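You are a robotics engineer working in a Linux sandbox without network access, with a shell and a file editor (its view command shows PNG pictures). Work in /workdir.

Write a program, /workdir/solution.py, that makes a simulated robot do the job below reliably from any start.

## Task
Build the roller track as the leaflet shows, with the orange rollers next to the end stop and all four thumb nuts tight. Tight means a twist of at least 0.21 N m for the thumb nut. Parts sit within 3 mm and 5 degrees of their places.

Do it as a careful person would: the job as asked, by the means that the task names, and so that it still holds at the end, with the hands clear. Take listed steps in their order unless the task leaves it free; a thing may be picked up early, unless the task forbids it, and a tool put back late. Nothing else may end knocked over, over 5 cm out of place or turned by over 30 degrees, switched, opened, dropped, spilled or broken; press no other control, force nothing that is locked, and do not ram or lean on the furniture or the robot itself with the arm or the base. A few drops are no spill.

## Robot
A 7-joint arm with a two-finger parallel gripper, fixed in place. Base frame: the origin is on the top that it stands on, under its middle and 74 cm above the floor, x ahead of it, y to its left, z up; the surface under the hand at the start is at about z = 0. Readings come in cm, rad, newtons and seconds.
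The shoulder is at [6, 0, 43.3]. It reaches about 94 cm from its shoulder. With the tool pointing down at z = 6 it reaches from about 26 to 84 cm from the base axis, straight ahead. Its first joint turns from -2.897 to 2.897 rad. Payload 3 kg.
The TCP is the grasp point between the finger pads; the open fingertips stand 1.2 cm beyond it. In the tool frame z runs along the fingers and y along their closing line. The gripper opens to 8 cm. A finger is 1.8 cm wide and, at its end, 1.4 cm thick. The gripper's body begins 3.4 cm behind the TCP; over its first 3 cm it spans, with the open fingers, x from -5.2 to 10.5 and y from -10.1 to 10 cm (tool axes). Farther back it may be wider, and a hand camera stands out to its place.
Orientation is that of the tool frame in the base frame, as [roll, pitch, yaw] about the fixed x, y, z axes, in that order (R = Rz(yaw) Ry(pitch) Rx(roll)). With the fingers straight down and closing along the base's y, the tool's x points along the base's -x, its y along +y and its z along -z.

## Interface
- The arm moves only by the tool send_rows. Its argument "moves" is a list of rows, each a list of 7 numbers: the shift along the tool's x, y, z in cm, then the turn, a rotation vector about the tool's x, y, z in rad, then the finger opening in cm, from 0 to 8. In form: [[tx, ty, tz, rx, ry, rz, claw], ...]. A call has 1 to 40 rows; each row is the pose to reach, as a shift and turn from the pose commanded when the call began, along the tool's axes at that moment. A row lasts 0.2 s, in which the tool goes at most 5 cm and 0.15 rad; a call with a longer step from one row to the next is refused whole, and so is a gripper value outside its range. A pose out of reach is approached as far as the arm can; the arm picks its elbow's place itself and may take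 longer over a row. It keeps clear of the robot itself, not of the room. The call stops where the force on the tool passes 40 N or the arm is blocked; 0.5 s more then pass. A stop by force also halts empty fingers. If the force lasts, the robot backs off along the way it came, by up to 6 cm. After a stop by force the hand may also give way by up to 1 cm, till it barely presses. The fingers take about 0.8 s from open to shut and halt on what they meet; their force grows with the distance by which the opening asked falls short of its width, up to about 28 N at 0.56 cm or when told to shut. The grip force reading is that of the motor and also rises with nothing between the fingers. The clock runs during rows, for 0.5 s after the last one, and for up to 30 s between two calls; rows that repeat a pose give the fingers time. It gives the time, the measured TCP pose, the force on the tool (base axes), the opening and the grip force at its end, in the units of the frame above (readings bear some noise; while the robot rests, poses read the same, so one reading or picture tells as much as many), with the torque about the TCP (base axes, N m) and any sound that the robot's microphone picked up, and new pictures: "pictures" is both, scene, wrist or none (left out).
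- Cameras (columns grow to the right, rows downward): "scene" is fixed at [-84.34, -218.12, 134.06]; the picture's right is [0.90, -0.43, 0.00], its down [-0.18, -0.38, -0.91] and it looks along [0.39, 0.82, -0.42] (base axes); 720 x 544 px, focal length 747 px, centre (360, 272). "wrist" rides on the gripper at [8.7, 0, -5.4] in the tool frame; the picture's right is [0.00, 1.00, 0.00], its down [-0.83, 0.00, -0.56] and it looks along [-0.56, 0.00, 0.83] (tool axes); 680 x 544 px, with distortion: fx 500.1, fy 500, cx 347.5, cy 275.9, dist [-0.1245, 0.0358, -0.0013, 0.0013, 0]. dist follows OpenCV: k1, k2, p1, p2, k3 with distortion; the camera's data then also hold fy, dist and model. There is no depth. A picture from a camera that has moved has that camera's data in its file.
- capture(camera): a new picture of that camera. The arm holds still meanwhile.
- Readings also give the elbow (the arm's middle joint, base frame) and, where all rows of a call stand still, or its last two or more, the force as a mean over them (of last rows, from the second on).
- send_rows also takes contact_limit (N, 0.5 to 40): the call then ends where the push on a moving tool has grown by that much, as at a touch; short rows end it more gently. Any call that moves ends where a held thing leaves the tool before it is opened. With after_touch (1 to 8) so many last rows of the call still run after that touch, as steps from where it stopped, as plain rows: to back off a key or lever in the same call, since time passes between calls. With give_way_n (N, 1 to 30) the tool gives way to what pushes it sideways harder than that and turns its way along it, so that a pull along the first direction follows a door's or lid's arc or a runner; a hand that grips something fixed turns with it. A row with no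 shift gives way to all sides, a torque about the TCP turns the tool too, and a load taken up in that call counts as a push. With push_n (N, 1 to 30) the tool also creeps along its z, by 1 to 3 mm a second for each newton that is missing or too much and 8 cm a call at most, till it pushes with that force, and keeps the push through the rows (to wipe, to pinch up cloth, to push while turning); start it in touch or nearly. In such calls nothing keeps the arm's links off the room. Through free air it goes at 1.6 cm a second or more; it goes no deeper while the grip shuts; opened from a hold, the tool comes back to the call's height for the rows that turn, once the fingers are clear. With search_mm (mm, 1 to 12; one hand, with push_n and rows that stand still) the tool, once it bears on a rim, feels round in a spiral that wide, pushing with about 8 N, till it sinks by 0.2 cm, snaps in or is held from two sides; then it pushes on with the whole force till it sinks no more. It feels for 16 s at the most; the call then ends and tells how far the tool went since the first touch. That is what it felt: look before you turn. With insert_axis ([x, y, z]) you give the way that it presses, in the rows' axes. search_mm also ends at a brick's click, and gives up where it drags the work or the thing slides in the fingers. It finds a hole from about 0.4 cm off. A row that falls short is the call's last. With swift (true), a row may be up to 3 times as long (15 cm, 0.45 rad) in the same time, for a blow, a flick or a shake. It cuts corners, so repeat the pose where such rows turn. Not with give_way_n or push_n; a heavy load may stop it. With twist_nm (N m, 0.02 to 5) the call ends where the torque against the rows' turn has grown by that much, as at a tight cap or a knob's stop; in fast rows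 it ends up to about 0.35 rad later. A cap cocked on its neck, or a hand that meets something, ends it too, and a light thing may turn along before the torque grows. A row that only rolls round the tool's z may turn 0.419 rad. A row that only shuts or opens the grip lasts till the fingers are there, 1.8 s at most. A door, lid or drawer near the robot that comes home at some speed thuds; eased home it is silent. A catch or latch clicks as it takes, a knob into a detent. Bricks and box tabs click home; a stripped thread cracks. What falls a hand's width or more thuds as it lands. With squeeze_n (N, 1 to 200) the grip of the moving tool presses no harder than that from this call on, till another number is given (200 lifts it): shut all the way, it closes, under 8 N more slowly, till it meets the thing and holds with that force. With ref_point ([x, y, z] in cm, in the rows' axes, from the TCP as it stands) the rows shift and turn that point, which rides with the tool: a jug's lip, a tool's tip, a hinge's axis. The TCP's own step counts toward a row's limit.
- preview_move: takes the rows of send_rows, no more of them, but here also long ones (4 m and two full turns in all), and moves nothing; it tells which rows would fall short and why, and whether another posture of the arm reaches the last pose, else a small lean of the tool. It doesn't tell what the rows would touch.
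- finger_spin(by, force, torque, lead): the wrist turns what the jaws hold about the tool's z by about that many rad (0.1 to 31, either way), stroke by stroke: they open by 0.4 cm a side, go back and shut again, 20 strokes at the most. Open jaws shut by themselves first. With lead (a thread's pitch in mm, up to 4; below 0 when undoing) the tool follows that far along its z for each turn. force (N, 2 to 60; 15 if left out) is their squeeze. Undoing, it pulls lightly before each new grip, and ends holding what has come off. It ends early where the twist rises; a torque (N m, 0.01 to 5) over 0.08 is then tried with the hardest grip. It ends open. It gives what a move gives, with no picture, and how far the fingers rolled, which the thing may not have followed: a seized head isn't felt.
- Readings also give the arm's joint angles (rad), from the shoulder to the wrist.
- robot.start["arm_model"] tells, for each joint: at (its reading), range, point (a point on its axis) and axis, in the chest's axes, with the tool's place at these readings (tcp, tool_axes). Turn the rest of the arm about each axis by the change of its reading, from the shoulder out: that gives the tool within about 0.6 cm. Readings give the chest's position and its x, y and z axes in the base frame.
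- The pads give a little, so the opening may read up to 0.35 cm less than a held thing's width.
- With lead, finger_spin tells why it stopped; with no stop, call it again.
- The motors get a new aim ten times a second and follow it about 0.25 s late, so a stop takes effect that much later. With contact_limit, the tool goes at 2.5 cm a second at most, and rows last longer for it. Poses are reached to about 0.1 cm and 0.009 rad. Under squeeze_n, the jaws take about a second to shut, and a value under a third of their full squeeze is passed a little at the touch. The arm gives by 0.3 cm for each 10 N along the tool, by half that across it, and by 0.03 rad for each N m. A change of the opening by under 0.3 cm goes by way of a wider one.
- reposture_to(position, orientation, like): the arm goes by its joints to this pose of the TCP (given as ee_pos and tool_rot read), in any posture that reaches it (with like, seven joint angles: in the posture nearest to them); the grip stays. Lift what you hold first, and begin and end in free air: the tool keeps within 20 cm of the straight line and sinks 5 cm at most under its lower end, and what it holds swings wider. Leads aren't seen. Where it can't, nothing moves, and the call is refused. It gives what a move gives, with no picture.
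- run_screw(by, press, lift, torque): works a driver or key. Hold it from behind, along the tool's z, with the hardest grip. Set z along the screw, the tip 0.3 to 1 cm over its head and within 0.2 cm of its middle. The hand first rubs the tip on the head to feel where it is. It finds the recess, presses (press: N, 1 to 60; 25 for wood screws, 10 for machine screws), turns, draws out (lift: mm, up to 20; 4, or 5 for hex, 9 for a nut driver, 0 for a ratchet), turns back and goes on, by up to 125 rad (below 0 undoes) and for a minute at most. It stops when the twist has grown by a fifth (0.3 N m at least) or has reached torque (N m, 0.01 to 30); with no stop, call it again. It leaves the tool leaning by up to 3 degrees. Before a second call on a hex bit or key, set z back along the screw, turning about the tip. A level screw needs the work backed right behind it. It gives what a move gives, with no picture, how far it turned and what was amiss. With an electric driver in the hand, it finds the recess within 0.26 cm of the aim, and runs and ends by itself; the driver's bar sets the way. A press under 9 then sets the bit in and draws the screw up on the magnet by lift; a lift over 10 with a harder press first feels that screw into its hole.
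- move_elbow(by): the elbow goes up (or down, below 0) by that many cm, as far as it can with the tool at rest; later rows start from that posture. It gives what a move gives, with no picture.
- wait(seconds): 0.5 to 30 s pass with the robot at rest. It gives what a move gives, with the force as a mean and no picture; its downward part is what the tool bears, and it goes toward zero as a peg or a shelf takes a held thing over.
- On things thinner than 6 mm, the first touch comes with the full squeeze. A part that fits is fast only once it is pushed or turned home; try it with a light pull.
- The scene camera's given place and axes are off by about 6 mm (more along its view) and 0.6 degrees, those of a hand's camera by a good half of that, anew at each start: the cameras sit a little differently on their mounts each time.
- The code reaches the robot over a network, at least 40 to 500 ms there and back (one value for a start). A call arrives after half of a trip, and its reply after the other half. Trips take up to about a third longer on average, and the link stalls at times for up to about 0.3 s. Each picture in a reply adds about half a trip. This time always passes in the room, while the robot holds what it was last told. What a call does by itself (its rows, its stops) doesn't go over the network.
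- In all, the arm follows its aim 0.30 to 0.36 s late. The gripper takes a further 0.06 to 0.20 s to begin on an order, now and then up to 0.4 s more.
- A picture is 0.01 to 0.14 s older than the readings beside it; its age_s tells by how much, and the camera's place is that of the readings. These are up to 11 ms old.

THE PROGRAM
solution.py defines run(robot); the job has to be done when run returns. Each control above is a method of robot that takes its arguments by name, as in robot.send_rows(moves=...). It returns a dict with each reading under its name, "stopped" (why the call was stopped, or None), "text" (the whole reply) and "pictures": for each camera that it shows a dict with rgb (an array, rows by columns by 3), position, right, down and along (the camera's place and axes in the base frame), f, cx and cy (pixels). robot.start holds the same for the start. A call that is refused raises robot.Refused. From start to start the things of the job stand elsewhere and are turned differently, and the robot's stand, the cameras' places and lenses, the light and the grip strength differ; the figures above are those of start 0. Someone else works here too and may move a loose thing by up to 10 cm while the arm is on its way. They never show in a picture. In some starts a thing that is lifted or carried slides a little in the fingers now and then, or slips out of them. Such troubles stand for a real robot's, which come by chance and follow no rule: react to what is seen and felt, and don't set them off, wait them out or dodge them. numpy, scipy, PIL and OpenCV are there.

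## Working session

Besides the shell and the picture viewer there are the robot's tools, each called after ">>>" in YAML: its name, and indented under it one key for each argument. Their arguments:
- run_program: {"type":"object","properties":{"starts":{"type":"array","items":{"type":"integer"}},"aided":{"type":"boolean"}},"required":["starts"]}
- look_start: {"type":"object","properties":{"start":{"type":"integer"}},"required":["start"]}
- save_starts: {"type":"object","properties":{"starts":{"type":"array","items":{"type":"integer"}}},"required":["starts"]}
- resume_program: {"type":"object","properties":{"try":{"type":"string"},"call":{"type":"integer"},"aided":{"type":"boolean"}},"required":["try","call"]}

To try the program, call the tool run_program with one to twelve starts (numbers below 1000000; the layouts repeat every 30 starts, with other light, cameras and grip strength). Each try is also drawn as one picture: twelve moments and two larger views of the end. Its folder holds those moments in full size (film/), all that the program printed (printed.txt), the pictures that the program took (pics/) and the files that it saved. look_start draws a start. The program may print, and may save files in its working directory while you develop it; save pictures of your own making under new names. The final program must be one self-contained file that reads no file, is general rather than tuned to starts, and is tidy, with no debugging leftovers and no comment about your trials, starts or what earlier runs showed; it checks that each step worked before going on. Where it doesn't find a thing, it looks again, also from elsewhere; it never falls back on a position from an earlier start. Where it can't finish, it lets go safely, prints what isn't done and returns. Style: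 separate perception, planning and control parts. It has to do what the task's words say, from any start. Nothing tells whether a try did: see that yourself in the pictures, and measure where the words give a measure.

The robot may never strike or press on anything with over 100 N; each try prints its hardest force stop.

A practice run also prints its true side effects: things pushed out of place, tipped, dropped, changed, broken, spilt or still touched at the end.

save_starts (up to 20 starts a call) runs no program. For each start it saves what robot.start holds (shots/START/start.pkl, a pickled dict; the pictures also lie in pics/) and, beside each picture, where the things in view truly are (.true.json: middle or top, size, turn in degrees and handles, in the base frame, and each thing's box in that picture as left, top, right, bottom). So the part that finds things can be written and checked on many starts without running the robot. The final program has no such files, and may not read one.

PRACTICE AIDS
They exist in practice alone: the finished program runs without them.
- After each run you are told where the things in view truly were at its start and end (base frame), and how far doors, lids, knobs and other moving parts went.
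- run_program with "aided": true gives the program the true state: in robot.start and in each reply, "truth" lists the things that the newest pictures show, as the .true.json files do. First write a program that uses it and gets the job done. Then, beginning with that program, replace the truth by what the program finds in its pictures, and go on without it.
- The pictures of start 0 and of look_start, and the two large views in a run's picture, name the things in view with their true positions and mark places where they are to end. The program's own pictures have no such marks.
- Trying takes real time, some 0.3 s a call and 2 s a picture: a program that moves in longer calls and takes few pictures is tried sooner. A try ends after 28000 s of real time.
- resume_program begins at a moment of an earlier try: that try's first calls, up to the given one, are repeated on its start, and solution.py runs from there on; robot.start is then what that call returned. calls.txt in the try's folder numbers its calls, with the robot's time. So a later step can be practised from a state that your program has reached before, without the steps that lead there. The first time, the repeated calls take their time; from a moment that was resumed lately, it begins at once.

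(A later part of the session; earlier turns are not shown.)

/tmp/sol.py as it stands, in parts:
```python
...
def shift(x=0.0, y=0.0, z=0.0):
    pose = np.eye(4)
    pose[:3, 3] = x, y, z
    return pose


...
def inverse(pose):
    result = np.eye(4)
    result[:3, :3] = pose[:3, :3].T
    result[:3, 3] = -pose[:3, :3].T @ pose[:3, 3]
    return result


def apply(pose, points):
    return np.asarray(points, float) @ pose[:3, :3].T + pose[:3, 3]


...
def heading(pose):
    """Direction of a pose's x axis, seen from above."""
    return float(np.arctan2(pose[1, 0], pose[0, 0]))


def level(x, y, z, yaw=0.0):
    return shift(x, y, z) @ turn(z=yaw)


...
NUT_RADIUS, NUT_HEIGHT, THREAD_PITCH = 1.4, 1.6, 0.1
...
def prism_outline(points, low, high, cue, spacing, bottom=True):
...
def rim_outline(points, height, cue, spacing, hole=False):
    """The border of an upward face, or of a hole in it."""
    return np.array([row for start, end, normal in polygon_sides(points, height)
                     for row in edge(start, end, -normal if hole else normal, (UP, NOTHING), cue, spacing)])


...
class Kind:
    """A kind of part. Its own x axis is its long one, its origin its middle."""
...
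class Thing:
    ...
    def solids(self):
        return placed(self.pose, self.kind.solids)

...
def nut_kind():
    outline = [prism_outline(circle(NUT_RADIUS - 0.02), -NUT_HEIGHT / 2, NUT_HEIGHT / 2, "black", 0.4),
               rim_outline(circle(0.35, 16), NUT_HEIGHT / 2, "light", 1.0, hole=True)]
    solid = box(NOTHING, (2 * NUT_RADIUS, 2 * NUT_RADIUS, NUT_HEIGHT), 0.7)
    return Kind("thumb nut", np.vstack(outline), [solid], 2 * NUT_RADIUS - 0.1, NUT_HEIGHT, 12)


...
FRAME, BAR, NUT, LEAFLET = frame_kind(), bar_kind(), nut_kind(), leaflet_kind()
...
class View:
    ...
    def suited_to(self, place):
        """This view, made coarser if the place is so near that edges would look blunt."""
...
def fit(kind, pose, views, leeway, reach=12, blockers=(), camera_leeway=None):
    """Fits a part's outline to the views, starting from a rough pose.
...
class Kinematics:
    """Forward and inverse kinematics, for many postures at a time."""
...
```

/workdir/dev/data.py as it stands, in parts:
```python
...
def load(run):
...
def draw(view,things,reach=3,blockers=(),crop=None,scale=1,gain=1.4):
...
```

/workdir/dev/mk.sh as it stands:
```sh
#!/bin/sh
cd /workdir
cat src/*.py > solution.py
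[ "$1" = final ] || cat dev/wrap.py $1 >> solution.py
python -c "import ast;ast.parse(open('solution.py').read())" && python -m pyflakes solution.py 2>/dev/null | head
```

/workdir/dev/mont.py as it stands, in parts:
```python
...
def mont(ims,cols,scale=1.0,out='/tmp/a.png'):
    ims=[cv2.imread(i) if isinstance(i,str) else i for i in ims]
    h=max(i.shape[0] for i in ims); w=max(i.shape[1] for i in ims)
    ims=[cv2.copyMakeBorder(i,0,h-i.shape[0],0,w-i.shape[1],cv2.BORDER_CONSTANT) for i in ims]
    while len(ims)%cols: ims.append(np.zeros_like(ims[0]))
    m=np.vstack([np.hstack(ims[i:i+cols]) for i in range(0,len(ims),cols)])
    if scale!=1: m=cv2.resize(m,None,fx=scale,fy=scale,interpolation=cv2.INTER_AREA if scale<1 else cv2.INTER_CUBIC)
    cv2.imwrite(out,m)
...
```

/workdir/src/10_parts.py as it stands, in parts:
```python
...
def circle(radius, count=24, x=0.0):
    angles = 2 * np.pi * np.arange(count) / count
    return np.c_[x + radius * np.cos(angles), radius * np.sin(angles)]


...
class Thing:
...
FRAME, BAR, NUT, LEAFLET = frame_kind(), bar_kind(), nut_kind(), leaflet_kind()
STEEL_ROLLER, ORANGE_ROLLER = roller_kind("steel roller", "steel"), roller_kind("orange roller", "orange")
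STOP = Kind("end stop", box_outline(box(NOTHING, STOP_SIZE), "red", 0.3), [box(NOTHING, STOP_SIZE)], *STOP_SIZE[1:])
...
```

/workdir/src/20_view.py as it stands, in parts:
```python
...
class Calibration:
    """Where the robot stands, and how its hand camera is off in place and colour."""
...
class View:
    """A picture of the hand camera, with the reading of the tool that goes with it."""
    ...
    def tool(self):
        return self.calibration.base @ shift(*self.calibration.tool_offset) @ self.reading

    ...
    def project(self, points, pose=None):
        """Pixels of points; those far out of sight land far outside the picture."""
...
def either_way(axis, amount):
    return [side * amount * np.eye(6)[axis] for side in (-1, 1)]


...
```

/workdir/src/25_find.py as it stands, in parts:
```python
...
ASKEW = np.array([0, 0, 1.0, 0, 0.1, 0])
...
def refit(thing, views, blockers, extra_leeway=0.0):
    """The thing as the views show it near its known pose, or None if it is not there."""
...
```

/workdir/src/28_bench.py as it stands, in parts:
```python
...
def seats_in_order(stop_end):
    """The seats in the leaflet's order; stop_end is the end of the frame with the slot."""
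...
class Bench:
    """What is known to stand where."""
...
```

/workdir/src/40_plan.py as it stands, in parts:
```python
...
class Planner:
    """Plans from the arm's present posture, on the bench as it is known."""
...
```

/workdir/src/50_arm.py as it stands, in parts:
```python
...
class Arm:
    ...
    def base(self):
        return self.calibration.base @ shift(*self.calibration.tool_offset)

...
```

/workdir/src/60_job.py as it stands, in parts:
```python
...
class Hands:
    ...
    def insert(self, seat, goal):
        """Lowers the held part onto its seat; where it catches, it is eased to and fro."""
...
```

```bash
cd /workdir; ls runs/017_start4; cut -c1-260 runs/017_start4/trace.txt | grep -v '  add' ; echo; cut -c1-260 runs/017_start13/trace.txt | grep -v '  add' | head -70
```

```text
calls.txt
film
film.png
log.pkl
pics
printed.txt
solution.py
trace.txt
[  26 c17] leaflet leaflet [10.61, -3.55, 0.0] y0.02 s1.00
[  71 c37] leaflet leaflet [9.98, -3.33, 0.0] y0.00 s1.00
[  71 c37] survey ['steel r [0.5, 27.68, 2.34] y0.00 s0.83', 'steel r [0.51, -28.76, 2.35] y0.00 s0.82', 'steel r [0.51, 31.95, 2.34] y-0.00 s0.80', 'steel r [0.5, 45.26, 2.34] y0.00 s0.78', 'steel r [0.51, 36.47, 2.31] y0.00 s0.77', 'steel r [0.52, -37.51, 2.
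[  71 c37] ADVANCE steel roller in notch 1
[  71 c37]  take thumb n [-2.49, 21.29, 0.78] y0.00 s0.94 grip [0.0, 0.0, -1.1, -0.0, 0.0, -3.14] 5.0 -> parking place
[ 100 c40]   again True p18 d [-0.02, -0.02, 0.0, 0.0, 0.0] s0.89  err [-0.03, -0.02, 0.15]
[ 108 c46]   creep False left [-0.02, 0.11, 0.12] F [-0.6, 0.6, 0.6] T [0.01, -0.01, 0.01]
[ 110 c47]   grip True 2.71 21.9 [-2.48, 21.2, 1.8]
[ 113 c51]   held p19 d [0.62, 0.0, -0.317, 0.0, 0.003, 0.0] s0.74  err [0.62, -0.01, -0.19]
[ 119 c55]   held p20 d [0.029, -0.001, -0.038, -0.0, -0.002, -0.0] s0.79  err [0.66, 0.06, -0.21]
[ 127 c61]   creep False left [-0.04, -0.08, -0.05] F [0.0, 0.5, -0.4] T [0.02, 0.02, 0.0]
[ 127 c61]   let go at [-13.96, 32.07, 0.5]
[ 129 c64]   again True p21 d [-0.55, 0.03, -0.0, 0.0, 0.0] s0.92  err [0.02, 0.03, 0.12]
[ 129 c64] ADVANCE steel roller in notch 1
[ 129 c64]  take steel r [0.5, 45.26, 2.34] y0.00 s0.78 grip [-0.0, -0.1, -0.1, 0.0, 0.0, -3.14] 3.1 -> steel roller in notch 1
[ 133 c67]   again True p22 d [0.03, -0.01, 0.02, 0.0, -0.0] s0.91  err [-0.0, -0.05, 0.13]
[ 141 c73]   creep False left [-0.13, -0.02, 0.07] F [-0.8, -1.3, -0.6] T [-0.04, -0.02, 0.02]
[ 143 c74]   grip True 2.77 22.1 [0.68, 45.29, 2.32]
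[ 146 c78]   held p23 d [0.074, -0.002, -0.026, -0.0, -0.008, 0.001] s0.95  err [0.03, 0.03, 0.11]
[ 150 c80]   held p24 d [0.038, 0.004, -0.01, -0.0, 0.001, 0.001] s0.94  err [0.05, -0.01, 0.12]
[ 160 c86]   creep False left [-0.04, 0.05, -0.2] F [-0.3, 0.1, 2.2] T [0.04, -0.15, 0.01]
[ 160 c86]   let go at [0.04, 18.35, 4.15]
[ 162 c89]   again True p25 d [-0.06, -0.04, -0.07, 0.0, 0.0] s0.75  err [0.01, -0.04, 0.15]
[ 162 c89] ADVANCE steel roller in notch 2
[ 162 c89]  take steel r [0.51, -28.76, 2.35] y0.00 s0.82 grip [-0.0, -0.1, -0.1, 0.0, 0.0, -3.14] 3.1 -> steel roller in notch 2
[ 168 c92]   again True p26 d [0.04, -0.0, -0.01, 0.0, 0.0] s0.88  err [0.04, -0.06, 0.11]
[ 176 c98]   creep False left [0.01, 0.01, 0.0] F [-0.8, 1.1, -0.4] T [0.0, 0.01, 0.01]
[ 178 c99]   grip True 2.72 21.6 [0.56, -28.7, 2.42]
[ 182 c103]   held p27 d [0.074, 0.023, -0.042, 0.0, -0.004, -0.001] s0.94  err [0.07, 0.05, 0.05]
[ 188 c106]   held p28 d [-0.012, 0.013, 0.016, -0.0, 0.001, -0.001] s0.89  err [0.05, 0.04, 0.14]
[ 198 c112]   creep True left [-0.02, -0.02, -0.19] F [0.7, -1.0, -1.3] T [-0.04, -0.01, 0.02]
[ 198 c112]   let go at [0.02, 13.82, 4.14]
[ 201 c115]   again True p29 d [-0.03, -0.03, -0.07, 0.0, -0.0] s0.84  err [0.05, -0.03, 0.15]
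[ 201 c115] ADVANCE steel roller in notch 3
[ 201 c115]  take steel r [0.52, -41.91, 2.34] y0.00 s0.71 grip [0.0, 0.1, -0.1, -0.0, 0.0, -3.14] 3.1 -> steel roller in notch 3
[ 207 c118]   again True p30 d [0.02, -0.02, -0.02, 0.0, -0.0] s0.90  err [0.04, -0.03, 0.09]
[ 215 c124]   creep False left [-0.0, 0.07, 0.0] F [-0.1, 0.4, 0.4] T [-0.01, -0.05, -0.02]
[ 217 c125]   grip True 2.72 22.3 [0.54, -42.07, 2.44]
[ 220 c129]   held p31 d [0.097, 0.027, -0.057, -0.0, -0.001, -0.001] s0.88  err [0.05, -0.02, 0.01]
[ 227 c132]   held p32 d [0.018, 0.003, 0.048, 0.0, -0.002, 0.0] s0.94  err [0.09, -0.0, 0.09]
[ 236 c138]   creep True left [-0.05, -0.03, -0.58] F [0.8, 1.2, -1.6] T [0.02, -0.2, 0.01]
[ 242 c139]   rub False [-0.1, 9.19, 4.48] F [2.9, 0.3, 1.9]
[ 242 c139]   let go at [0.02, 9.22, 4.35]
[ 245 c142]   again True p33 d [-0.09, -0.05, -0.08, 0.0, -0.0] s0.88  err [-0.01, -0.05, 0.14]

[  24 c17] leaflet leaflet [10.34, 2.87, 0.0] y-0.05 s1.00
[  67 c37] leaflet leaflet [10.99, 2.73, 0.0] y-0.04 s1.00
[  67 c37] search thumb nut ()
[ 138 c58]   move off by [0.1, -0.25, -0.36, 0.0, 0.0, -0.0]
[ 167 c81]   move off by [-0.24, -0.17, 0.33, 0.0, 0.0, -0.0]
[ 175 c87] survey ['steel r [0.5, 45.26, 2.31] y0.00 s0.88', 'steel r [0.51, 27.68, 2.35] y-0.00 s0.84', 'steel r [0.52, -28.77, 2.32] y-0.00 s0.81', 'steel r [0.51, 36.47, 2.34] y-0.00 s0.77', 'steel r [0.5, 31.94, 2.37] y-0.00 s0.76', 'steel r [0.52, -37.55,
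[ 175 c87] ADVANCE steel roller in notch 1
[ 175 c87]  take thumb n [-4.72, 20.01, 0.77] y0.00 s0.78 grip [0.0, 0.0, -1.1, -0.0, 0.0, -3.14] 5.0 -> parking place
[ 185 c90]   again True p42 d [-0.03, -0.02, 0.0, 0.0, 0.0] s0.96  err [0.02, 0.13, 0.19]
[ 193 c96]   creep False left [0.05, -0.06, -0.12] F [0.4, 0.1, -0.5] T [-0.01, -0.02, 0.02]
[ 194 c97]   grip True 2.7 35.0 [-4.8, 20.05, 1.99]
[ 198 c101]   held p43 d [0.597, 0.008, -0.263, 0.0, 0.001, -0.0] s0.66  err [0.55, 0.01, -0.13]
[ 205 c105]   held p44 d [0.302, -0.003, -0.103, -0.0, -0.002, -0.0] s0.88  err [0.04, -0.9, -0.29]
[ 212 c111]   creep False left [-0.01, 0.01, 0.13] F [0.2, 1.1, -0.6] T [0.0, 0.0, -0.02]
[ 212 c111]   let go at [-13.99, 31.99, 0.32]
[ 216 c114]   again False p45 d [0.0, 0.0, 0.0, 0.0, 0.0] s0.15  err [-0.03, -0.86, 0.17]
[ 216 c114] ADVANCE steel roller in notch 1
[ 216 c114]  take steel r [0.52, -28.77, 2.32] y-0.00 s0.81 grip [0.0, -0.1, -0.1, 0.0, 0.0, 0.0] 3.1 -> steel roller in notch 1
[ 224 c119]   again True p46 d [-0.01, -0.01, 0.01, 0.0, 0.0] s0.71  err [-0.02, -0.05, 0.15]
[ 232 c125]   creep False left [0.01, -0.03, 0.07] F [0.2, -0.5, -0.4] T [-0.01, -0.02, 0.01]
[ 233 c126]   grip True 2.77 33.7 [0.5, -28.76, 2.4]
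[ 237 c130]   held p47 d [-0.042, 0.009, -0.021, -0.0, -0.004, 0.001] s0.92  err [-0.08, 0.06, 0.12]
[ 246 c133]   held p48 d [-0.026, -0.012, -0.011, -0.0, -0.001, -0.001] s0.90  err [-0.04, 0.03, 0.11]
[ 256 c139]   creep False left [0.05, -0.03, -0.13] F [-0.5, -0.3, 3.2] T [0.0, 0.09, -0.1]
[ 256 c139]   let go at [-0.05, 18.43, 4.08]
[ 258 c142]   again True p49 d [0.05, -0.05, -0.02, 0.0, -0.02] s0.61  err [0.02, -0.02, 0.25]
[ 258 c142] ADVANCE steel roller in notch 2
[ 258 c142]  take steel r [0.5, 45.26, 2.31] y0.00 s0.88 grip [0.0, -0.1, -0.1, 0.0, 0.0, 0.0] 3.1 -> steel roller in notch 2
[ 263 c145]   again False p50 d [0.0, 0.0, 0.0, 0.0, 0.0] s0.53  err [-0.04, -0.01, 0.13]
[ 263 c145]   !! take Lost the steel roller is not where it was
[ 263 c145] search steel roller (array([ 0.4951329 , 45.25511701,  2.31119404]),)
[ 280 c155] ADVANCE steel roller in notch 2
[ 280 c155]  take steel r [0.54, 45.24, 2.38] y0.00 s0.87 grip [0.0, -0.1, -0.1, 0.0, 0.0, 0.0] 3.1 -> steel roller in notch 2
[ 299 c160]   again False p54 d [0.0, 0.0, 0.0, 0.0, 0.0] s0.44  err [0.01, -0.02, 0.2]
[ 299 c160]   !! take Lost the steel roller is not where it was
[ 299 c160] search steel roller (array([ 0.5396175 , 45.23896741,  2.37574176]),)
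[ 317 c170] ADVANCE steel roller in notch 2
[ 317 c170]  take steel r [0.54, 45.25, 2.35] y0.00 s0.85 grip [0.0, -0.1, -0.1, 0.0, 0.0, 0.0] 3.1 -> steel roller in notch 2
[ 335 c175]   again False p58 d [0.0, 0.0, 0.0, 0.0, 0.0] s0.40  err [0.01, -0.01, 0.17]
[ 335 c175]   !! take Lost the steel roller is not where it was
[ 335 c175] search steel roller (array([ 0.5410702 , 45.25190472,  2.34774227]),)
[ 353 c185] ADVANCE steel roller in notch 2
[ 353 c185]  take steel r [0.53, 45.23, 2.35] y0.00 s0.88 grip [0.0, -0.1, -0.1, 0.0, 0.0, 0.0] 3.1 -> steel roller in notch 2
[ 374 c190]   again False p62 d [0.0, 0.0, 0.0, 0.0, 0.0] s0.50  err [-0.0, -0.03, 0.17]
[ 374 c190]   !! take Lost the steel roller is not where it was
[ 374 c190] search steel roller (array([ 0.52650089, 45.22941066,  2.34657228]),)
[ 390 c199] ADVANCE steel roller in notch 2
[ 390 c199]  take steel r [0.52, 45.24, 2.31] y0.00 s0.87 grip [0.0, -0.1, -0.1, 0.0, 0.0, 0.0] 3.1 -> steel roller in notch 2
[ 409 c204]   again False p66 d [0.0, 0.0, 0.0, 0.0, 0.0] s0.46  err [-0.01, -0.03, 0.13]
[ 409 c204]   !! take Lost the steel roller is not where it was
[ 409 c204] search steel roller (array([ 0.5171045 , 45.23841518,  2.31371565]),)
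[ 426 c214] ADVANCE steel roller in notch 2
[ 426 c214]  take steel r [0.53, 45.24, 2.31] y0.00 s0.80 grip [0.0, -0.1, -0.1, 0.0, 0.0, 0.0] 3.1 -> steel roller in notch 2
[ 446 c219]   again False p70 d [0.0, 0.0, 0.0, 0.0, 0.0] s0.49  err [0.0, -0.03, 0.13]
[ 446 c219]   !! take Lost the steel roller is not where it was
[ 446 c219] search steel roller (array([ 0.53169505, 45.23636934,  2.3111665 ]),)
[ 462 c228] ADVANCE steel roller in notch 2
[ 462 c228]  take steel r [0.54, 45.23, 2.29] y0.00 s0.79 grip [0.0, -0.1, -0.1, 0.0, 0.0, 0.0] 3.1 -> steel roller in notch 2
[ 481 c233]   again False p74 d [0.0, 0.0, 0.0, 0.0, 0.0] s0.55  err [0.01, -0.03, 0.11]
[ 481 c233]   !! take Lost the steel roller is not where it was
[ 481 c233] search steel roller (array([ 0.54262651, 45.23479821,  2.29025218]),)
[ 498 c243] ADVANCE steel roller in notch 2
[ 498 c243]  take steel r [0.52, 45.26, 2.31] y0.00 s0.86 grip [-0.0, -0.1, -0.1, 0.0, 0.0, 0.0] 3.1 -> steel roller in notch 2
[ 513 c247]   again False p78 d [0.0, 0.0, 0.0, 0.0, 0.0] s0.47  err [-0.01, -0.0, 0.13]
[ 513 c247]   !! take Lost the steel roller is not where it was
[ 513 c247] search steel roller (array([ 0.52487294, 45.26065943,  2.30851164]),)
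[ 531 c257] ADVANCE steel roller in notch 2
[ 531 c257]  take steel r [0.53, 45.24, 2.33] y0.00 s0.82 grip [-0.0, -0.1, -0.1, 0.0, 0.0, 0.0] 3.1 -> steel roller in notch 2
[ 549 c262]   again False p82 d [0.0, 0.0, 0.0, 0.0, 0.0] s0.44  err [0.0, -0.03, 0.15]
[ 549 c262]   !! take Lost the steel roller is not where it was
```

```bash
cd /workdir; ls runs/017_start13/pics | head -5; cat dev/mont.py; cat > dev/replay.py <<'EOF'
import sys; sys.path.insert(0,'/workdir/dev')
from data import *
KINDS={k.name:k for k in (STEEL_ROLLER,ORANGE_ROLLER,STOP,BAR,NUT,LEAFLET)}
def thing(s): return None if s is None else Thing(KINDS[s[0]],s[1],s[2])
class Run:
    def __init__(s,name):
        s.dir=glob.glob('/workdir/runs/*'+name)[-1] if not name.startswith('/') else name
        s.dir=sorted(glob.glob('/workdir/runs/*'+name))[-1] if not name.startswith('/') else name
        D=pickle.load(open(s.dir+'/log.pkl','rb')); s.log=D['log']; s.start=D['start']
        s.pics={l['n']:l for l in s.log if l['tag']=='pic'}; s.snaps=[l for l in s.log if 'cal' in l]
        s.files=sorted(f for f in glob.glob(s.dir+'/pics/*wrist.png') if not os.path.basename(f).startswith('000'))
        s.cal=Calibration(*s.snaps[-1]['cal']); s.base=s.cal.base@shift(*s.cal.tool_offset)
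    def view(s,n):
        l=s.pics[n]; pic=dict(l['meta']); pic['rgb']=cv2.imread(s.files[n-1])[:,:,::-1]
        return View(pic,l['reading'],l['gap'],s.cal)
    def snap(s,n): return [x for x in s.snaps if x['pics']<n][-1]
    def bench(s,sn):
        b=Bench(s.cal,True,sn['ends'],thing(sn['leaflet']),list(sn['fixtures']),[thing(t) for t in sn['loose']]); b.seats=seats_in_order(-1)
        b.built={x:thing(sn['built'][x.name]) for x in b.seats if x.name in sn['built']}; return b
    def planner(s,sn):
        K=Kinematics(s.start); K.base=s.base; return Planner(K,s.bench(sn),sn['joints'],sn['aim'])
    def truth(s,n,key=''):
        return [(t['name'],apply(s.base,t['centre']).round(2),t['yaw']) for t in s.pics[n]['truth'] or [] if key in t['name']]
    def calls(s,a,b):
        for l in s.log:
            if l['tag']=='call' and a<=l['call']<=b:
                o=l['o']; print(l['call'],l['name'],{k:(np.round(v[0],2).tolist(),v[1]) if k=='moves' else v for k,v in l['kw'].items() if k not in('like','position','orientation')},apply(s.base,o['ee_pos']).round(2),'F',o['force'],'T',o['torque'],'gap',o['finger_gap'],o['stopped'])
    def show(s,n,things=None,**k):
        v=s.view(n); sn=s.snap(n)
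        if things is None:
            things=[thing(sn['thing'])] if sn['tag']=='again' and sn['pics']==n-1 else [Thing(KINDS[sn['kind']],v.tool@sn['before'])] if sn['tag']=='held' and sn['pics']==n-1 else []
        return draw(v,things,**k)
EOF
python - <<'EOF'
import sys; sys.path.insert(0,'/workdir/dev')
from replay import *
a,b=Run('017_start4'),Run('017_start13')
print(len(b.files),len(b.pics))
mont([a.show(19),b.show(43),b.show(50),a.show(23),b.show(49),b.show(46)],3,0.8)
print(b.truth(5,'nut'),b.truth(6,'nut'),b.truth(7,'nut'),[ (t[0],t[1][:3,3].round(1)) for t in b.snaps[1]['loose'] if 'nut' in t[0]])
EOF
```

```text
000_scene.json
000_scene.png
000_wrist.json
000_wrist.png
003_wrist.json
import sys,cv2,numpy as np
def mont(ims,cols,scale=1.0,out='/tmp/a.png'):
    ims=[cv2.imread(i) if isinstance(i,str) else i for i in ims]
    h=max(i.shape[0] for i in ims); w=max(i.shape[1] for i in ims)
    ims=[cv2.copyMakeBorder(i,0,h-i.shape[0],0,w-i.shape[1],cv2.BORDER_CONSTANT) for i in ims]
    while len(ims)%cols: ims.append(np.zeros_like(ims[0]))
    m=np.vstack([np.hstack(ims[i:i+cols]) for i in range(0,len(ims),cols)])
    if scale!=1: m=cv2.resize(m,None,fx=scale,fy=scale,interpolation=cv2.INTER_AREA if scale<1 else cv2.INTER_CUBIC)
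    cv2.imwrite(out,m)
if __name__=='__main__':
    mont(sys.argv[3:],int(sys.argv[1]),float(sys.argv[2]))
89 89
[('thumb nut', array([-12.47,  46.56,   0.58]), 139.0), ('thumb nut', array([-22.27,  29.06,   0.58]), 74.0), ('thumb nut', array([-4.77, 19.86,  0.58]), -91.0), ('thumb nut', array([-14.67,  24.46,   0.58]), -179.0)] [('thumb nut', array([-12.47,  46.56,   0.58]), 139.0), ('thumb nut', array([-22.27,  29.06,   0.58]), 74.0), ('thumb nut', array([-4.77, 19.86,  0.58]), -91.0), ('thumb nut', array([-14.67,  24.46,   0.58]), -179.0)] [('thumb nut', array([-12.47,  46.56,   0.58]), 139.0), ('thumb nut', array([-22.27,  29.06,   0.58]), 74.0), ('thumb nut', array([-4.77, 19.86,  0.58]), -91.0), ('thumb nut', array([-14.67,  24.46,   0.58]), -179.0)] [('thumb nut', array([-22.3,  29.1,   0.8])), ('thumb nut', array([-14.7,  24.5,   0.8])), ('thumb nut', array([-12.6,  46.6,   0.8])), ('thumb nut', array([-4.7, 20. ,  0.8]))]
```

View /tmp/a.png

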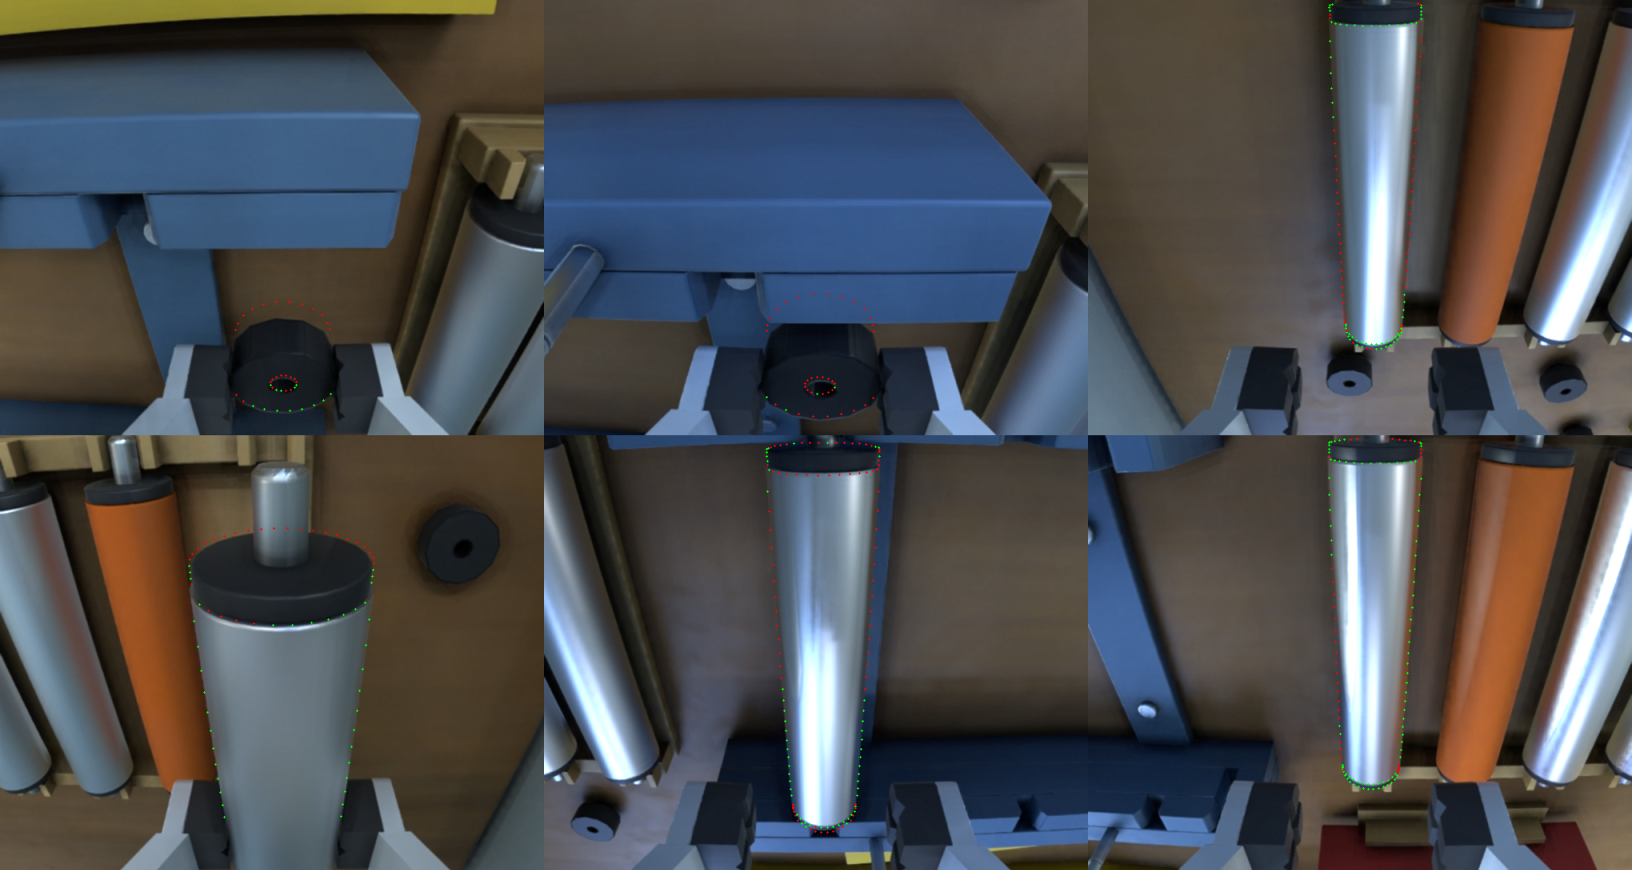

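```bash
cd /workdir; python - <<'EOF'
import sys; sys.path.insert(0,'/workdir/dev')
from replay import *
a,b=Run('017_start4'),Run('017_start13')
def crop(r,n,p,w=70,gain=2.5,hs=(0,0.3,0.6,1.6)):
    v=r.view(n); uv=v.project(np.array([p]))[0]; x,y=int(uv[0]-w),int(uv[1]-w); S=400/(2*w)
    im=np.clip(cv2.imread(r.files[n-1]).astype(float)*gain,0,255).astype(np.uint8); im=cv2.copyMakeBorder(im,200,200,200,200,0)[y+200:y+200+2*w,x+200:x+200+2*w]; im=cv2.resize(im,None,fx=S,fy=S,interpolation=cv2.INTER_CUBIC)
    for h in hs:
        for u in v.project(np.c_[circle(1.4,16)+p[:2],np.full(16,p[2]-.8+h)]): cv2.circle(im,tuple(((u-[x,y]+.5)*S).astype(int)),1,(0,255,0),-1)
    return im
ims=[]
for r,n in ((a,19),(a,20),(b,44),(a,18),(a,21),(b,50),(b,49),(b,42)):
    v=r.view(n); T=[t for t in r.truth(n,'nut')]; p=min((t[1] for t in T),key=lambda p:np.linalg.norm(p-v.tool[:3,3]))+[0,0,.1]
    ims.append(crop(r,n,p,w=int(1100/np.linalg.norm(p-v.eye))))
mont(ims,4)
print([t for t in a.pics[19]['truth'] if 'nut' in t['name']][:1])
EOF
```

```text
[{'name': 'thumb nut', 'centre': [37.4, 20.8, 4.1], 'size': [2.8, 2.8, 1.6], 'yaw': 128.0, 'tilt': 1, 'foot_top_z': [3.3, 4.9]}]
```

View /tmp/a.png

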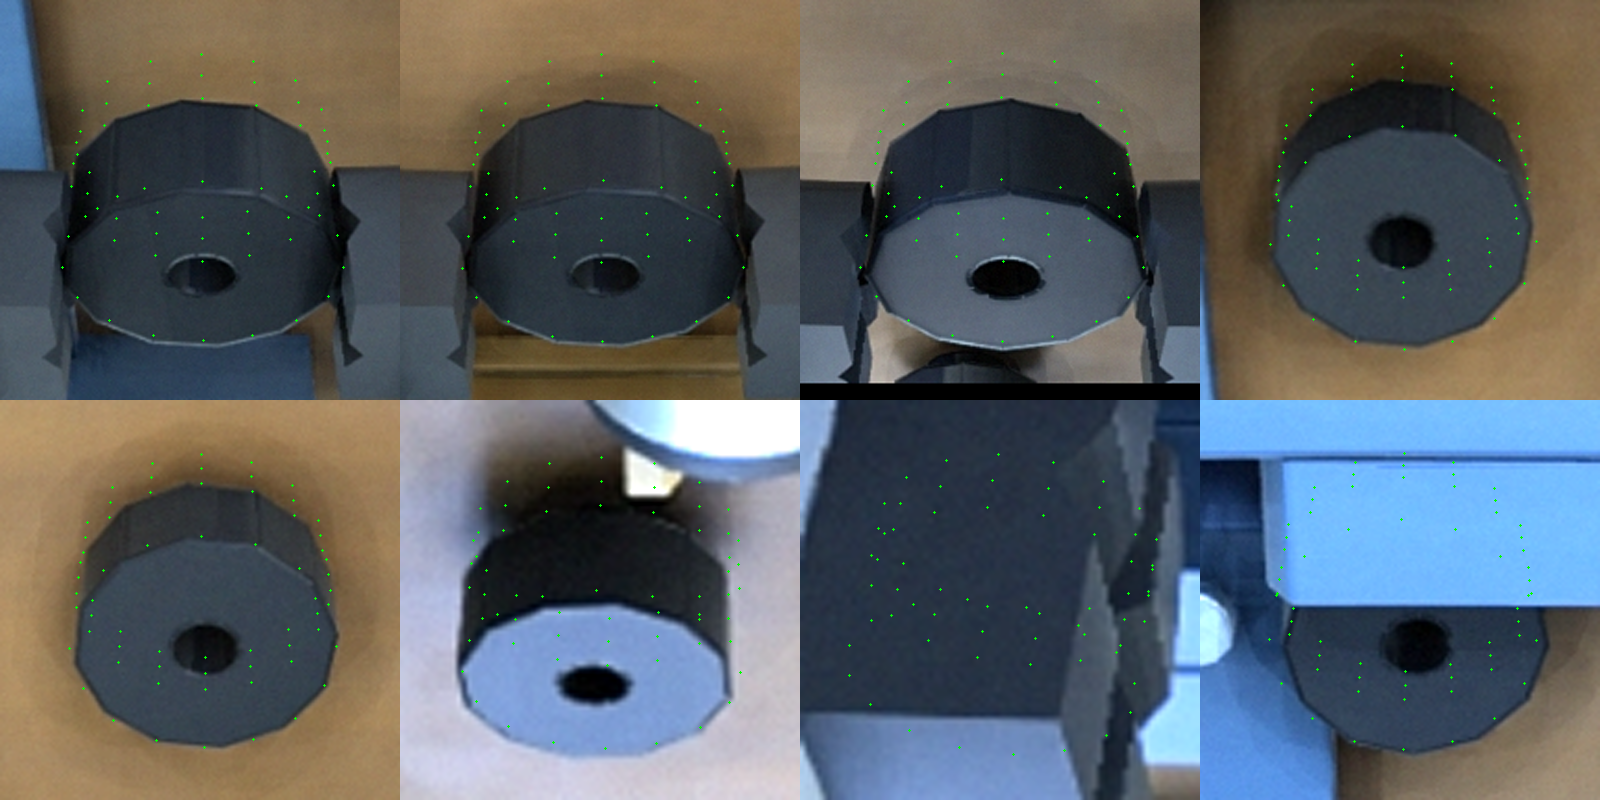

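```bash
cd /workdir; cat > dev/ed.py <<'EOF'
def sub(f,a,b,n=1):
    import glob
    f=glob.glob('/workdir/src/'+f+'*')[0] if not f.startswith(('dev','/')) else f
    s=open(f).read(); assert a in s,(f,a); open(f,'w').write(s.replace(a,b,n))
EOF
python - <<'EOF'
import sys; sys.path.insert(0,'/workdir/dev')
from ed import sub
sub('10','''def nut_kind():
    outline = [prism_outline(circle(NUT_RADIUS - 0.02), -NUT_HEIGHT / 2, NUT_HEIGHT / 2, "black", 0.4),''','''def nut_kind():
    """Only the head makes the outline; it hides the narrow collar under it."""
    outline = [prism_outline(circle(NUT_RADIUS - 0.03), NUT_HEIGHT / 2 - NUT_HEAD, NUT_HEIGHT / 2, "black", 0.4),''')
sub('10','NUT_RADIUS, NUT_HEIGHT, THREAD_PITCH = 1.4, 1.6, 0.1','NUT_RADIUS, NUT_HEIGHT, NUT_HEAD, THREAD_PITCH = 1.4, 1.6, 1.1, 0.1')
sub('10','circle(0.35, 16)','circle(0.33, 16)')
EOF
python - <<'EOF'
import sys; sys.path.insert(0,'/workdir/dev')
from replay import *
import sol
a,b=Run('017_start4'),Run('017_start13')
for head in (1.0,1.1,1.2):
  for hole in (0.3,0.33,0.36):
    K=Kind('thumb nut',np.vstack([prism_outline(circle(1.37),.8-head,.8,'black',.4),rim_outline(circle(hole,16),.8,'light',1.,hole=True)]),NUT.solids,2.7,1.6,12)
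    out=[]
    for r,n in ((a,19),(a,20),(b,43),(b,44),(a,18),(a,21),(b,42)):
        v=r.view(n); p=min((t[1] for t in r.truth(n,'nut')),key=lambda p:np.linalg.norm(p-v.tool[:3,3]))+[0,0,.12]
        f=fit(K,level(*p,heading(v.tool)),[v.suited_to(p)],(.5,.1,.3,0,0,0),8,FRAME.solids[:2])
        out.append('%.2f%s'%(f.support,(inverse(level(*p,heading(v.tool)))@f.pose)[[0,2],3].round(2)))
    print(head,hole,*out)
EOF
```

```text
1.0 0.3 0.88[0.16 0.15] 0.87[0.21 0.19] 0.81[-0.03  0.06] 0.84[0.15 0.16] 1.00[0.13 0.17] 0.94[0.1  0.12] 0.75[-0.09  0.01]
1.0 0.33 0.79[0.19 0.18] 0.87[0.2  0.19] 0.88[-0.04  0.06] 0.92[0.2  0.22] 1.00[0.13 0.17] 1.00[0.1  0.12] 0.89[-0.03  0.09]
1.0 0.36 0.76[0.14 0.13] 0.91[0.16 0.14] 0.91[-0.04  0.06] 0.92[0.17 0.21] 1.00[0.1  0.13] 0.99[0.08 0.1 ] 0.96[0.02 0.13]
1.1 0.3 0.79[-0.07  0.01] 0.84[-0.05  0.02] 0.81[-0.05  0.04] 0.86[-0.04  0.06] 1.00[0.1  0.14] 0.91[0.06 0.09] 0.75[-0.09  0.01]
1.1 0.33 0.81[-0.04  0.05] 0.86[-0.05  0.04] 0.88[-0.09  0.03] 0.88[-0.01  0.09] 1.00[0.1  0.13] 1.00[0.07 0.09] 0.89[-0.03  0.09]
1.1 0.36 0.79[-0.06  0.04] 0.84[-0.04  0.05] 0.94[-0.16 -0.01] 0.92[0.   0.11] 1.00[0.07 0.1 ] 1.00[0.02 0.05] 0.96[0.02 0.13]
1.2 0.3 0.89[-0.33 -0.15] 0.81[-0.23 -0.07] 0.84[-0.08  0.02] 0.84[-0.23 -0.02] 0.88[0.01 0.05] 0.88[0.   0.05] 0.75[-0.09  0.01]
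1.2 0.33 0.81[-0.26 -0.09] 0.84[-0.23 -0.07] 0.88[-0.1   0.03] 0.88[-0.23 -0.03] 1.00[0.03 0.05] 0.99[0.01 0.04] 0.89[-0.03  0.09]
1.2 0.36 0.78[-0.25 -0.07] 0.83[-0.22 -0.05] 0.94[-0.18 -0.02] 0.88[-0.23 -0.03] 1.00[0.01 0.02] 0.97[-0.01  0.01] 0.96[0.02 0.13]
```

```bash
cd /workdir; python - <<'EOF'
import sys; sys.path.insert(0,'/workdir/dev')
from ed import sub
sub('10','circle(0.33, 16)','circle(0.35, 16)')
sub('25','''    """How a kind of part is searched for, and when a fit is believed."""''','''    """How a kind of part is searched for, and what support a fit needs: of a new part, and of a known one."""''')
sub('25','    support: float\n','    support: tuple\n')
sub('25','either_way(5, 0.06), 8, 0.6)','either_way(5, 0.06), 8, (0.6, 0.35))')
sub('25','20, 0.65)','20, (0.65, 0.55))')
sub('25','14, 0.68)','14, (0.68, 0.6))')
sub('25','[], 8, 0.7)','[], 8, (0.7, 0.55))')
sub('25','def refit(thing, views, blockers, extra_leeway=0.0):','def refit(thing, views, blockers, known=True, extra_leeway=0.0):')
sub('25','found.support < looks.support or','found.support < looks.support[known] or')
sub('25','refit(rough, views, blockers, ASKEW * askew)','refit(rough, views, blockers, False, ASKEW * askew)')
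EOF
dev/mk.sh
```

```text
(no output)
```

>>> run_program:
  starts: [4,13,12,20,1,9]
  aided: true

```text
start 4: the program ran to its end; ended at 594 s after 355 calls; force stops 0; side effects: track stop is still touched; picture: runs/018_start4/film.png
truly, at the start (base frame, cm): steel roller middle [40.5, 44.7, 2.4], turned -90.0 degrees; steel roller middle [40.5, 35.9, 2.4], turned -90.0 degrees; steel roller middle [40.5, 31.4, 2.4], turned -90.0 degrees; steel roller middle [40.5, 27.1, 2.4], turned -90.0 degrees; steel roller middle [40.5, -29.3, 2.4], turned -90.0 degrees; steel roller middle [40.5, -38.1, 2.4], turned -90.0 degrees; steel roller middle [40.5, -42.5, 2.4], turned -90.0 degrees; brake roller middle [40.5, 40.2, 2.4], turned -90.0 degrees; brake roller middle [40.5, -33.8, 2.4], turned -90.0 degrees; red end stop middle [25.5, -34.6, 4.4], turned 0.0 degrees; yellow guide bar middle [19.8, -13.3, 0.9], turned -95.0 degrees; yellow guide bar middle [28.5, 5.3, 0.9], turned -89.0 degrees; thumb nut middle [36.1, 51.5, 0.8], turned -114.0 degrees; thumb nut middle [27.2, 39.9, 0.8], turned 112.0 degrees; thumb nut middle [37.5, 20.7, 0.8], turned 128.0 degrees
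truly, at the end (base frame, cm): steel roller middle [39.9, 17.9, 4.2], turned -90.0 degrees; steel roller middle [40.0, 4.0, 4.2], turned -90.0 degrees; steel roller middle [39.9, -0.5, 4.2], turned -90.0 degrees; steel roller middle [39.9, -5.2, 4.2], turned -90.0 degrees; steel roller middle [39.9, 13.3, 4.2], turned -90.0 degrees; steel roller middle [39.9, -9.7, 4.2], turned -90.0 degrees; steel roller middle [39.9, 8.7, 4.2], turned -90.0 degrees; brake roller middle [39.9, -18.9, 4.2], turned -90.0 degrees; brake roller middle [39.9, -14.3, 4.2], turned -90.0 degrees; red end stop middle [39.5, -22.2, 9.5], turned -90.0 degrees; yellow guide bar middle [19.8, -13.3, 0.9], turned -95.0 degrees; yellow guide bar middle [28.5, 5.3, 0.9], turned -89.0 degrees; thumb nut middle [26.0, 31.4, 0.8], turned 127.0 degrees; track leaflet middle [59.9, -3.9, 13.3], turned -90.0 degrees
Stopped: the end stop does not go onto its seat.
built 9, t 594, real 648, cpu 39

start 13: the program ran to its end; ended at 674 s after 404 calls; force stops 0; side effects: track bar is still touched; picture: runs/018_start13/film.png
truly, at the start (base frame, cm): steel roller middle [40.5, 59.7, 2.4], turned -90.0 degrees; steel roller middle [40.5, 50.9, 2.4], turned -90.0 degrees; steel roller middle [40.5, 46.3, 2.4], turned -90.0 degrees; steel roller middle [40.5, 42.1, 2.4], turned -90.0 degrees; steel roller middle [40.5, -14.3, 2.4], turned -90.0 degrees; steel roller middle [40.5, -23.1, 2.4], turned -90.0 degrees; steel roller middle [40.5, -27.5, 2.4], turned -90.0 degrees; brake roller middle [40.5, 55.1, 2.4], turned -90.0 degrees; brake roller middle [40.5, -18.9, 2.4], turned -90.0 degrees; red end stop middle [25.5, -19.6, 4.4], turned 0.0 degrees; yellow guide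 bar middle [26.5, 11.6, 0.9], turned -83.0 degrees; thumb nut middle [27.5, 61.0, 0.8], turned 139.0 degrees; thumb nut middle [35.2, 34.3, 0.8], turned -91.0 degrees; thumb nut middle [25.3, 38.9, 0.8], turned -179.0 degrees; track leaflet middle [60.9, 16.7, 13.3], turned -92.0 degrees
truly, at the end (base frame, cm): steel roller middle [40.0, 28.3, 4.2], turned -90.0 degrees; steel roller middle [39.9, 19.1, 4.2], turned -90.0 degrees; steel roller middle [40.6, 14.7, 3.7], turned -106.0 degrees; steel roller middle [40.0, 9.9, 4.2], turned -90.0 degrees; steel roller middle [39.9, 32.9, 4.2], turned -90.0 degrees; steel roller middle [40.1, 5.3, 4.2], turned -90.0 degrees; steel roller middle [39.9, 23.7, 4.2], turned -90.0 degrees; brake roller middle [40.1, 0.7, 4.2], turned -90.0 degrees; brake roller middle [39.9, -3.9, 4.2], turned -90.0 degrees; red end stop middle [39.9, -7.3, 5.8], turned -90.0 degrees; yellow guide bar middle [48.6, 14.5, 10.8], turned -90.0 degrees; yellow guide bar middle [26.5, 11.6, 0.9], turned -83.0 degrees; thumb nut middle [27.5, 61.0, 0.8], turned 139.0 degrees; thumb nut middle [26.1, 46.5, 0.8], turned -91.0 degrees; thumb nut middle [25.3, 38.9, 0.8], turned -179.0 degrees; track leaflet middle [63.9, 17.0, 13.3], turned -90.0 degrees
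not seen end stop in its slot
Stopped: the guide bar does not go onto its seat.
built 10, t 674, real 726, cpu 43

start 12: the program ran to its end; ended at 533 s after 334 calls; force stops 0; side effects: track bar is still touched; picture: runs/018_start12/film.png
truly, at the start (base frame, cm): steel roller middle [70.8, 13.5, 2.4], turned -135.0 degrees; steel roller middle [64.6, 7.3, 2.4], turned -135.0 degrees; steel roller middle [61.4, 4.1, 2.4], turned -135.0 degrees; steel roller middle [58.4, 1.1, 2.4], turned -135.0 degrees; steel roller middle [18.5, -38.8, 2.4], turned -135.0 degrees; steel roller middle [12.3, -45.0, 2.4], turned -135.0 degrees; steel roller middle [9.2, -48.1, 2.4], turned -135.0 degrees; brake roller middle [67.6, 10.3, 2.4], turned -135.0 degrees; brake roller middle [15.3, -42.0, 2.4], turned -135.0 degrees; red end stop middle [4.2, -31.9, 4.4], turned -45.0 degrees; yellow guide bar middle [17.6, -5.8, 0.9], turned -138.0 degrees; yellow guide bar middle [26.1, -5.8, 0.9], turned -134.0 degrees; thumb nut middle [51.6, 31.9, 0.8], turned -46.0 degrees; thumb nut middle [57.1, 16.9, 0.8], turned 26.0 degrees; thumb nut middle [49.4, 11.8, 0.8], turned 16.0 degrees; thumb nut middle [41.5, 2.3, 0.8], turned 20.0 degrees
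truly, at the end (base frame, cm): steel roller middle [48.2, -8.3, 4.2], turned -135.0 degrees; steel roller middle [41.7, -14.8, 4.2], turned -135.0 degrees; steel roller middle [35.3, -21.4, 4.2], turned -135.0 degrees; steel roller middle [31.9, -24.5, 4.2], turned -135.0 degrees; steel roller middle [51.4, -5.0, 4.2], turned -135.0 degrees; steel roller middle [38.4, -18.0, 4.2], turned -135.0 degrees; steel roller middle [45.0, -11.5, 4.2], turned -135.0 degrees; brake roller middle [25.4, -31.0, 4.2], turned -135.0 degrees; brake roller middle [28.6, -27.8, 4.2], turned -135.0 degrees; red end stop middle [23.1, -33.3, 5.8], turned -135.0 degrees; yellow guide bar middle [17.6, -5.8, 0.9], turned -138.0 degrees; yellow guide bar middle [26.0, -5.8, 19.0], turned -134.0 degrees; thumb nut middle [49.4, 11.8, 0.8], turned 16.0 degrees; thumb nut middle [41.5, 2.3, 0.8], turned 20.0 degrees
not seen end stop in its slot
Stopped: the robot refused a move: it found no way there; nothing moved.
built 10, t 533, real 579, cpu 49

start 20: the program ran to its end; ended at 653 s after 353 calls; force stops 0; side effects: none; picture: runs/018_start20/film.png
truly, at the start (base frame, cm): steel roller middle [40.5, 44.7, 2.4], turned -90.0 degrees; steel roller middle [40.5, 35.9, 2.4], turned -90.0 degrees; steel roller middle [40.5, 31.4, 2.4], turned -90.0 degrees; steel roller middle [40.5, 27.1, 2.4], turned -90.0 degrees; steel roller middle [40.5, -29.3, 2.4], turned -90.0 degrees; steel roller middle [40.5, -38.1, 2.4], turned -90.0 degrees; steel roller middle [40.5, -42.5, 2.4], turned -90.0 degrees; brake roller middle [40.5, 40.2, 2.4], turned -90.0 degrees; brake roller middle [40.5, -33.8, 2.4], turned -90.0 degrees; red end stop middle [25.5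, -34.6, 4.4], turned 0.0 degrees; yellow guide bar middle [20.3, 0.5, 0.9], turned -86.0 degrees; yellow guide bar middle [26.4, -4.7, 0.9], turned -87.0 degrees; thumb nut middle [26.3, 36.8, 0.8], turned 68.0 degrees; thumb nut middle [45.0, 9.7, 0.8], turned 115.0 degrees
truly, at the end (base frame, cm): steel roller middle [39.9, 17.9, 4.2], turned -90.0 degrees; steel roller middle [40.1, 4.1, 4.2], turned -90.0 degrees; steel roller middle [39.9, -0.5, 4.2], turned -90.0 degrees; steel roller middle [39.9, -5.1, 4.2], turned -90.0 degrees; steel roller middle [40.1, 13.2, 4.2], turned -90.0 degrees; steel roller middle [40.0, -9.7, 4.2], turned -90.0 degrees; steel roller middle [39.9, 8.7, 4.2], turned -90.0 degrees; brake roller middle [40.0, -14.3, 4.2], turned -90.0 degrees; brake roller middle [40.0, -18.9, 4.2], turned -90.0 degrees; red end stop middle [39.9, -22.3, 5.8], turned -90.0 degrees; yellow guide bar middle [20.3, 0.5, 0.9], turned -86.0 degrees; yellow guide bar middle [26.4, -4.7, 0.9], turned -87.0 degrees; thumb nut middle [26.3, 36.8, 0.8], turned 68.0 degrees; track leaflet middle [63.8, -6.4, 13.3], turned -90.0 degrees
Trouble: the steel roller slipped out of the fingers.
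not seen end stop in its slot
Stopped: the arm fell short of a pose.
built 10, t 653, real 671, cpu 54

start 1: the program ran to its end; ended at 540 s after 308 calls; force stops 0; side effects: none; picture: runs/018_start1/film.png
truly, at the start (base frame, cm): steel roller middle [40.5, 69.7, 2.4], turned -90.0 degrees; steel roller middle [40.5, 60.9, 2.4], turned -90.0 degrees; steel roller middle [40.5, 56.4, 2.4], turned -90.0 degrees; steel roller middle [40.5, 52.1, 2.4], turned -90.0 degrees; steel roller middle [40.5, -4.3, 2.4], turned -90.0 degrees; steel roller middle [40.5, -13.1, 2.4], turned -90.0 degrees; steel roller middle [40.5, -17.5, 2.4], turned -90.0 degrees; brake roller middle [40.5, 65.2, 2.4], turned -90.0 degrees; brake roller middle [40.5, -8.8, 2.4], turned -90.0 degrees; red end stop middle [25.5, -9.6, 4.4], turned 0.0 degrees; yellow guide bar middle [16.8, 19.6, 0.9], turned -98.0 degrees; yellow guide bar middle [27.7, 25.6, 0.9], turned -91.0 degrees; thumb nut middle [22.9, 72.8, 0.8], turned -152.0 degrees; thumb nut middle [24.8, 66.0, 0.8], turned 26.0 degrees; thumb nut middle [28.1, 60.4, 0.8], turned 55.0 degrees; thumb nut middle [22.0, 47.6, 0.8], turned -59.0 degrees
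truly, at the end (base frame, cm): steel roller middle [40.0, 42.9, 4.2], turned -90.0 degrees; steel roller middle [40.0, 29.1, 4.2], turned -90.0 degrees; steel roller middle [40.0, 24.5, 4.2], turned -90.0 degrees; steel roller middle [40.0, 19.8, 4.2], turned -90.0 degrees; steel roller middle [39.9, 38.3, 4.2], turned -90.0 degrees; steel roller middle [40.1, 15.3, 4.2], turned -90.0 degrees; steel roller middle [40.0, 33.6, 4.2], turned -90.0 degrees; brake roller middle [39.9, 6.0, 4.2], turned -90.0 degrees; brake roller middle [40.1, 10.7, 4.2], turned -90.0 degrees; red end stop middle [37.8, 0.7, 3.3], turned 103.0 degrees; yellow guide bar middle [16.8, 19.6, 0.9], turned -98.0 degrees; yellow guide bar middle [27.7, 25.6, 0.9], turned -91.0 degrees; thumb nut middle [22.9, 72.8, 0.8], turned -152.0 degrees; thumb nut middle [24.8, 66.0, 0.8], turned 26.0 degrees; thumb nut middle [28.1, 60.4, 0.8], turned 55.0 degrees; thumb nut middle [22.0, 47.6, 0.8], turned -59.0 degrees
Trouble: the end stop slipped out of the fingers.
Stopped: the hand cannot get at a end stop.
built 9, t 540, real 535, cpu 47

start 9: the program ran to its end; ended at 629 s after 373 calls; force stops 0; side effects: none; picture: runs/018_start9/film.png
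truly, at the start (base frame, cm): steel roller middle [40.5, 44.7, 2.4], turned -90.0 degrees; steel roller middle [40.5, 35.9, 2.4], turned -90.0 degrees; steel roller middle [40.5, 31.4, 2.4], turned -90.0 degrees; steel roller middle [40.5, 27.1, 2.4], turned -90.0 degrees; steel roller middle [40.5, -29.3, 2.4], turned -90.0 degrees; steel roller middle [40.5, -38.1, 2.4], turned -90.0 degrees; steel roller middle [40.5, -42.5, 2.4], turned -90.0 degrees; brake roller middle [40.5, 40.2, 2.4], turned -90.0 degrees; brake roller middle [40.5, -33.8, 2.4], turned -90.0 degrees; red end stop middle [25.5, -34.6, 4.4], turned 0.0 degrees; yellow guide bar middle [18.7, 2.0, 0.9], turned -99.0 degrees; yellow guide bar middle [26.2, -4.3, 0.9], turned -91.0 degrees; thumb nut middle [45.8, 10.7, 0.8], turned -76.0 degrees; track leaflet middle [60.1, 1.2, 13.3], turned -89.0 degrees
truly, at the end (base frame, cm): steel roller middle [40.0, 17.9, 4.2], turned -90.0 degrees; steel roller middle [40.0, 4.1, 4.2], turned -90.0 degrees; steel roller middle [39.9, -0.5, 4.2], turned -90.0 degrees; steel roller middle [40.0, -5.2, 4.2], turned -90.0 degrees; steel roller middle [40.0, 13.3, 4.2], turned -90.0 degrees; steel roller middle [39.9, 8.7, 4.2], turned -90.0 degrees; brake roller middle [40.0, -14.4, 4.2], turned -90.0 degrees; brake roller middle [39.9, -19.0, 4.2], turned -90.0 degrees; red end stop middle [39.9, -22.2, 5.8], turned -90.0 degrees; yellow guide bar middle [18.9, -7.1, 0.9], turned -99.0 degrees; yellow guide bar middle [26.2, -4.3, 0.9], turned -91.0 degrees; thumb nut middle [27.8, 25.4, 0.8], turned 112.0 degrees; thumb nut middle [26.0, 31.5, 0.8], turned -74.0 degrees
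Trouble: the steel roller slipped out of the fingers.
not seen end stop in its slot
Trouble: the guide bar slipped out of the fingers.
Stopped: the arm was stopped on its way: stopped in row 2: the held thing left the tool; the commanded pose is now the measured one.
built 10, t 629, real 644, cpu 55
```

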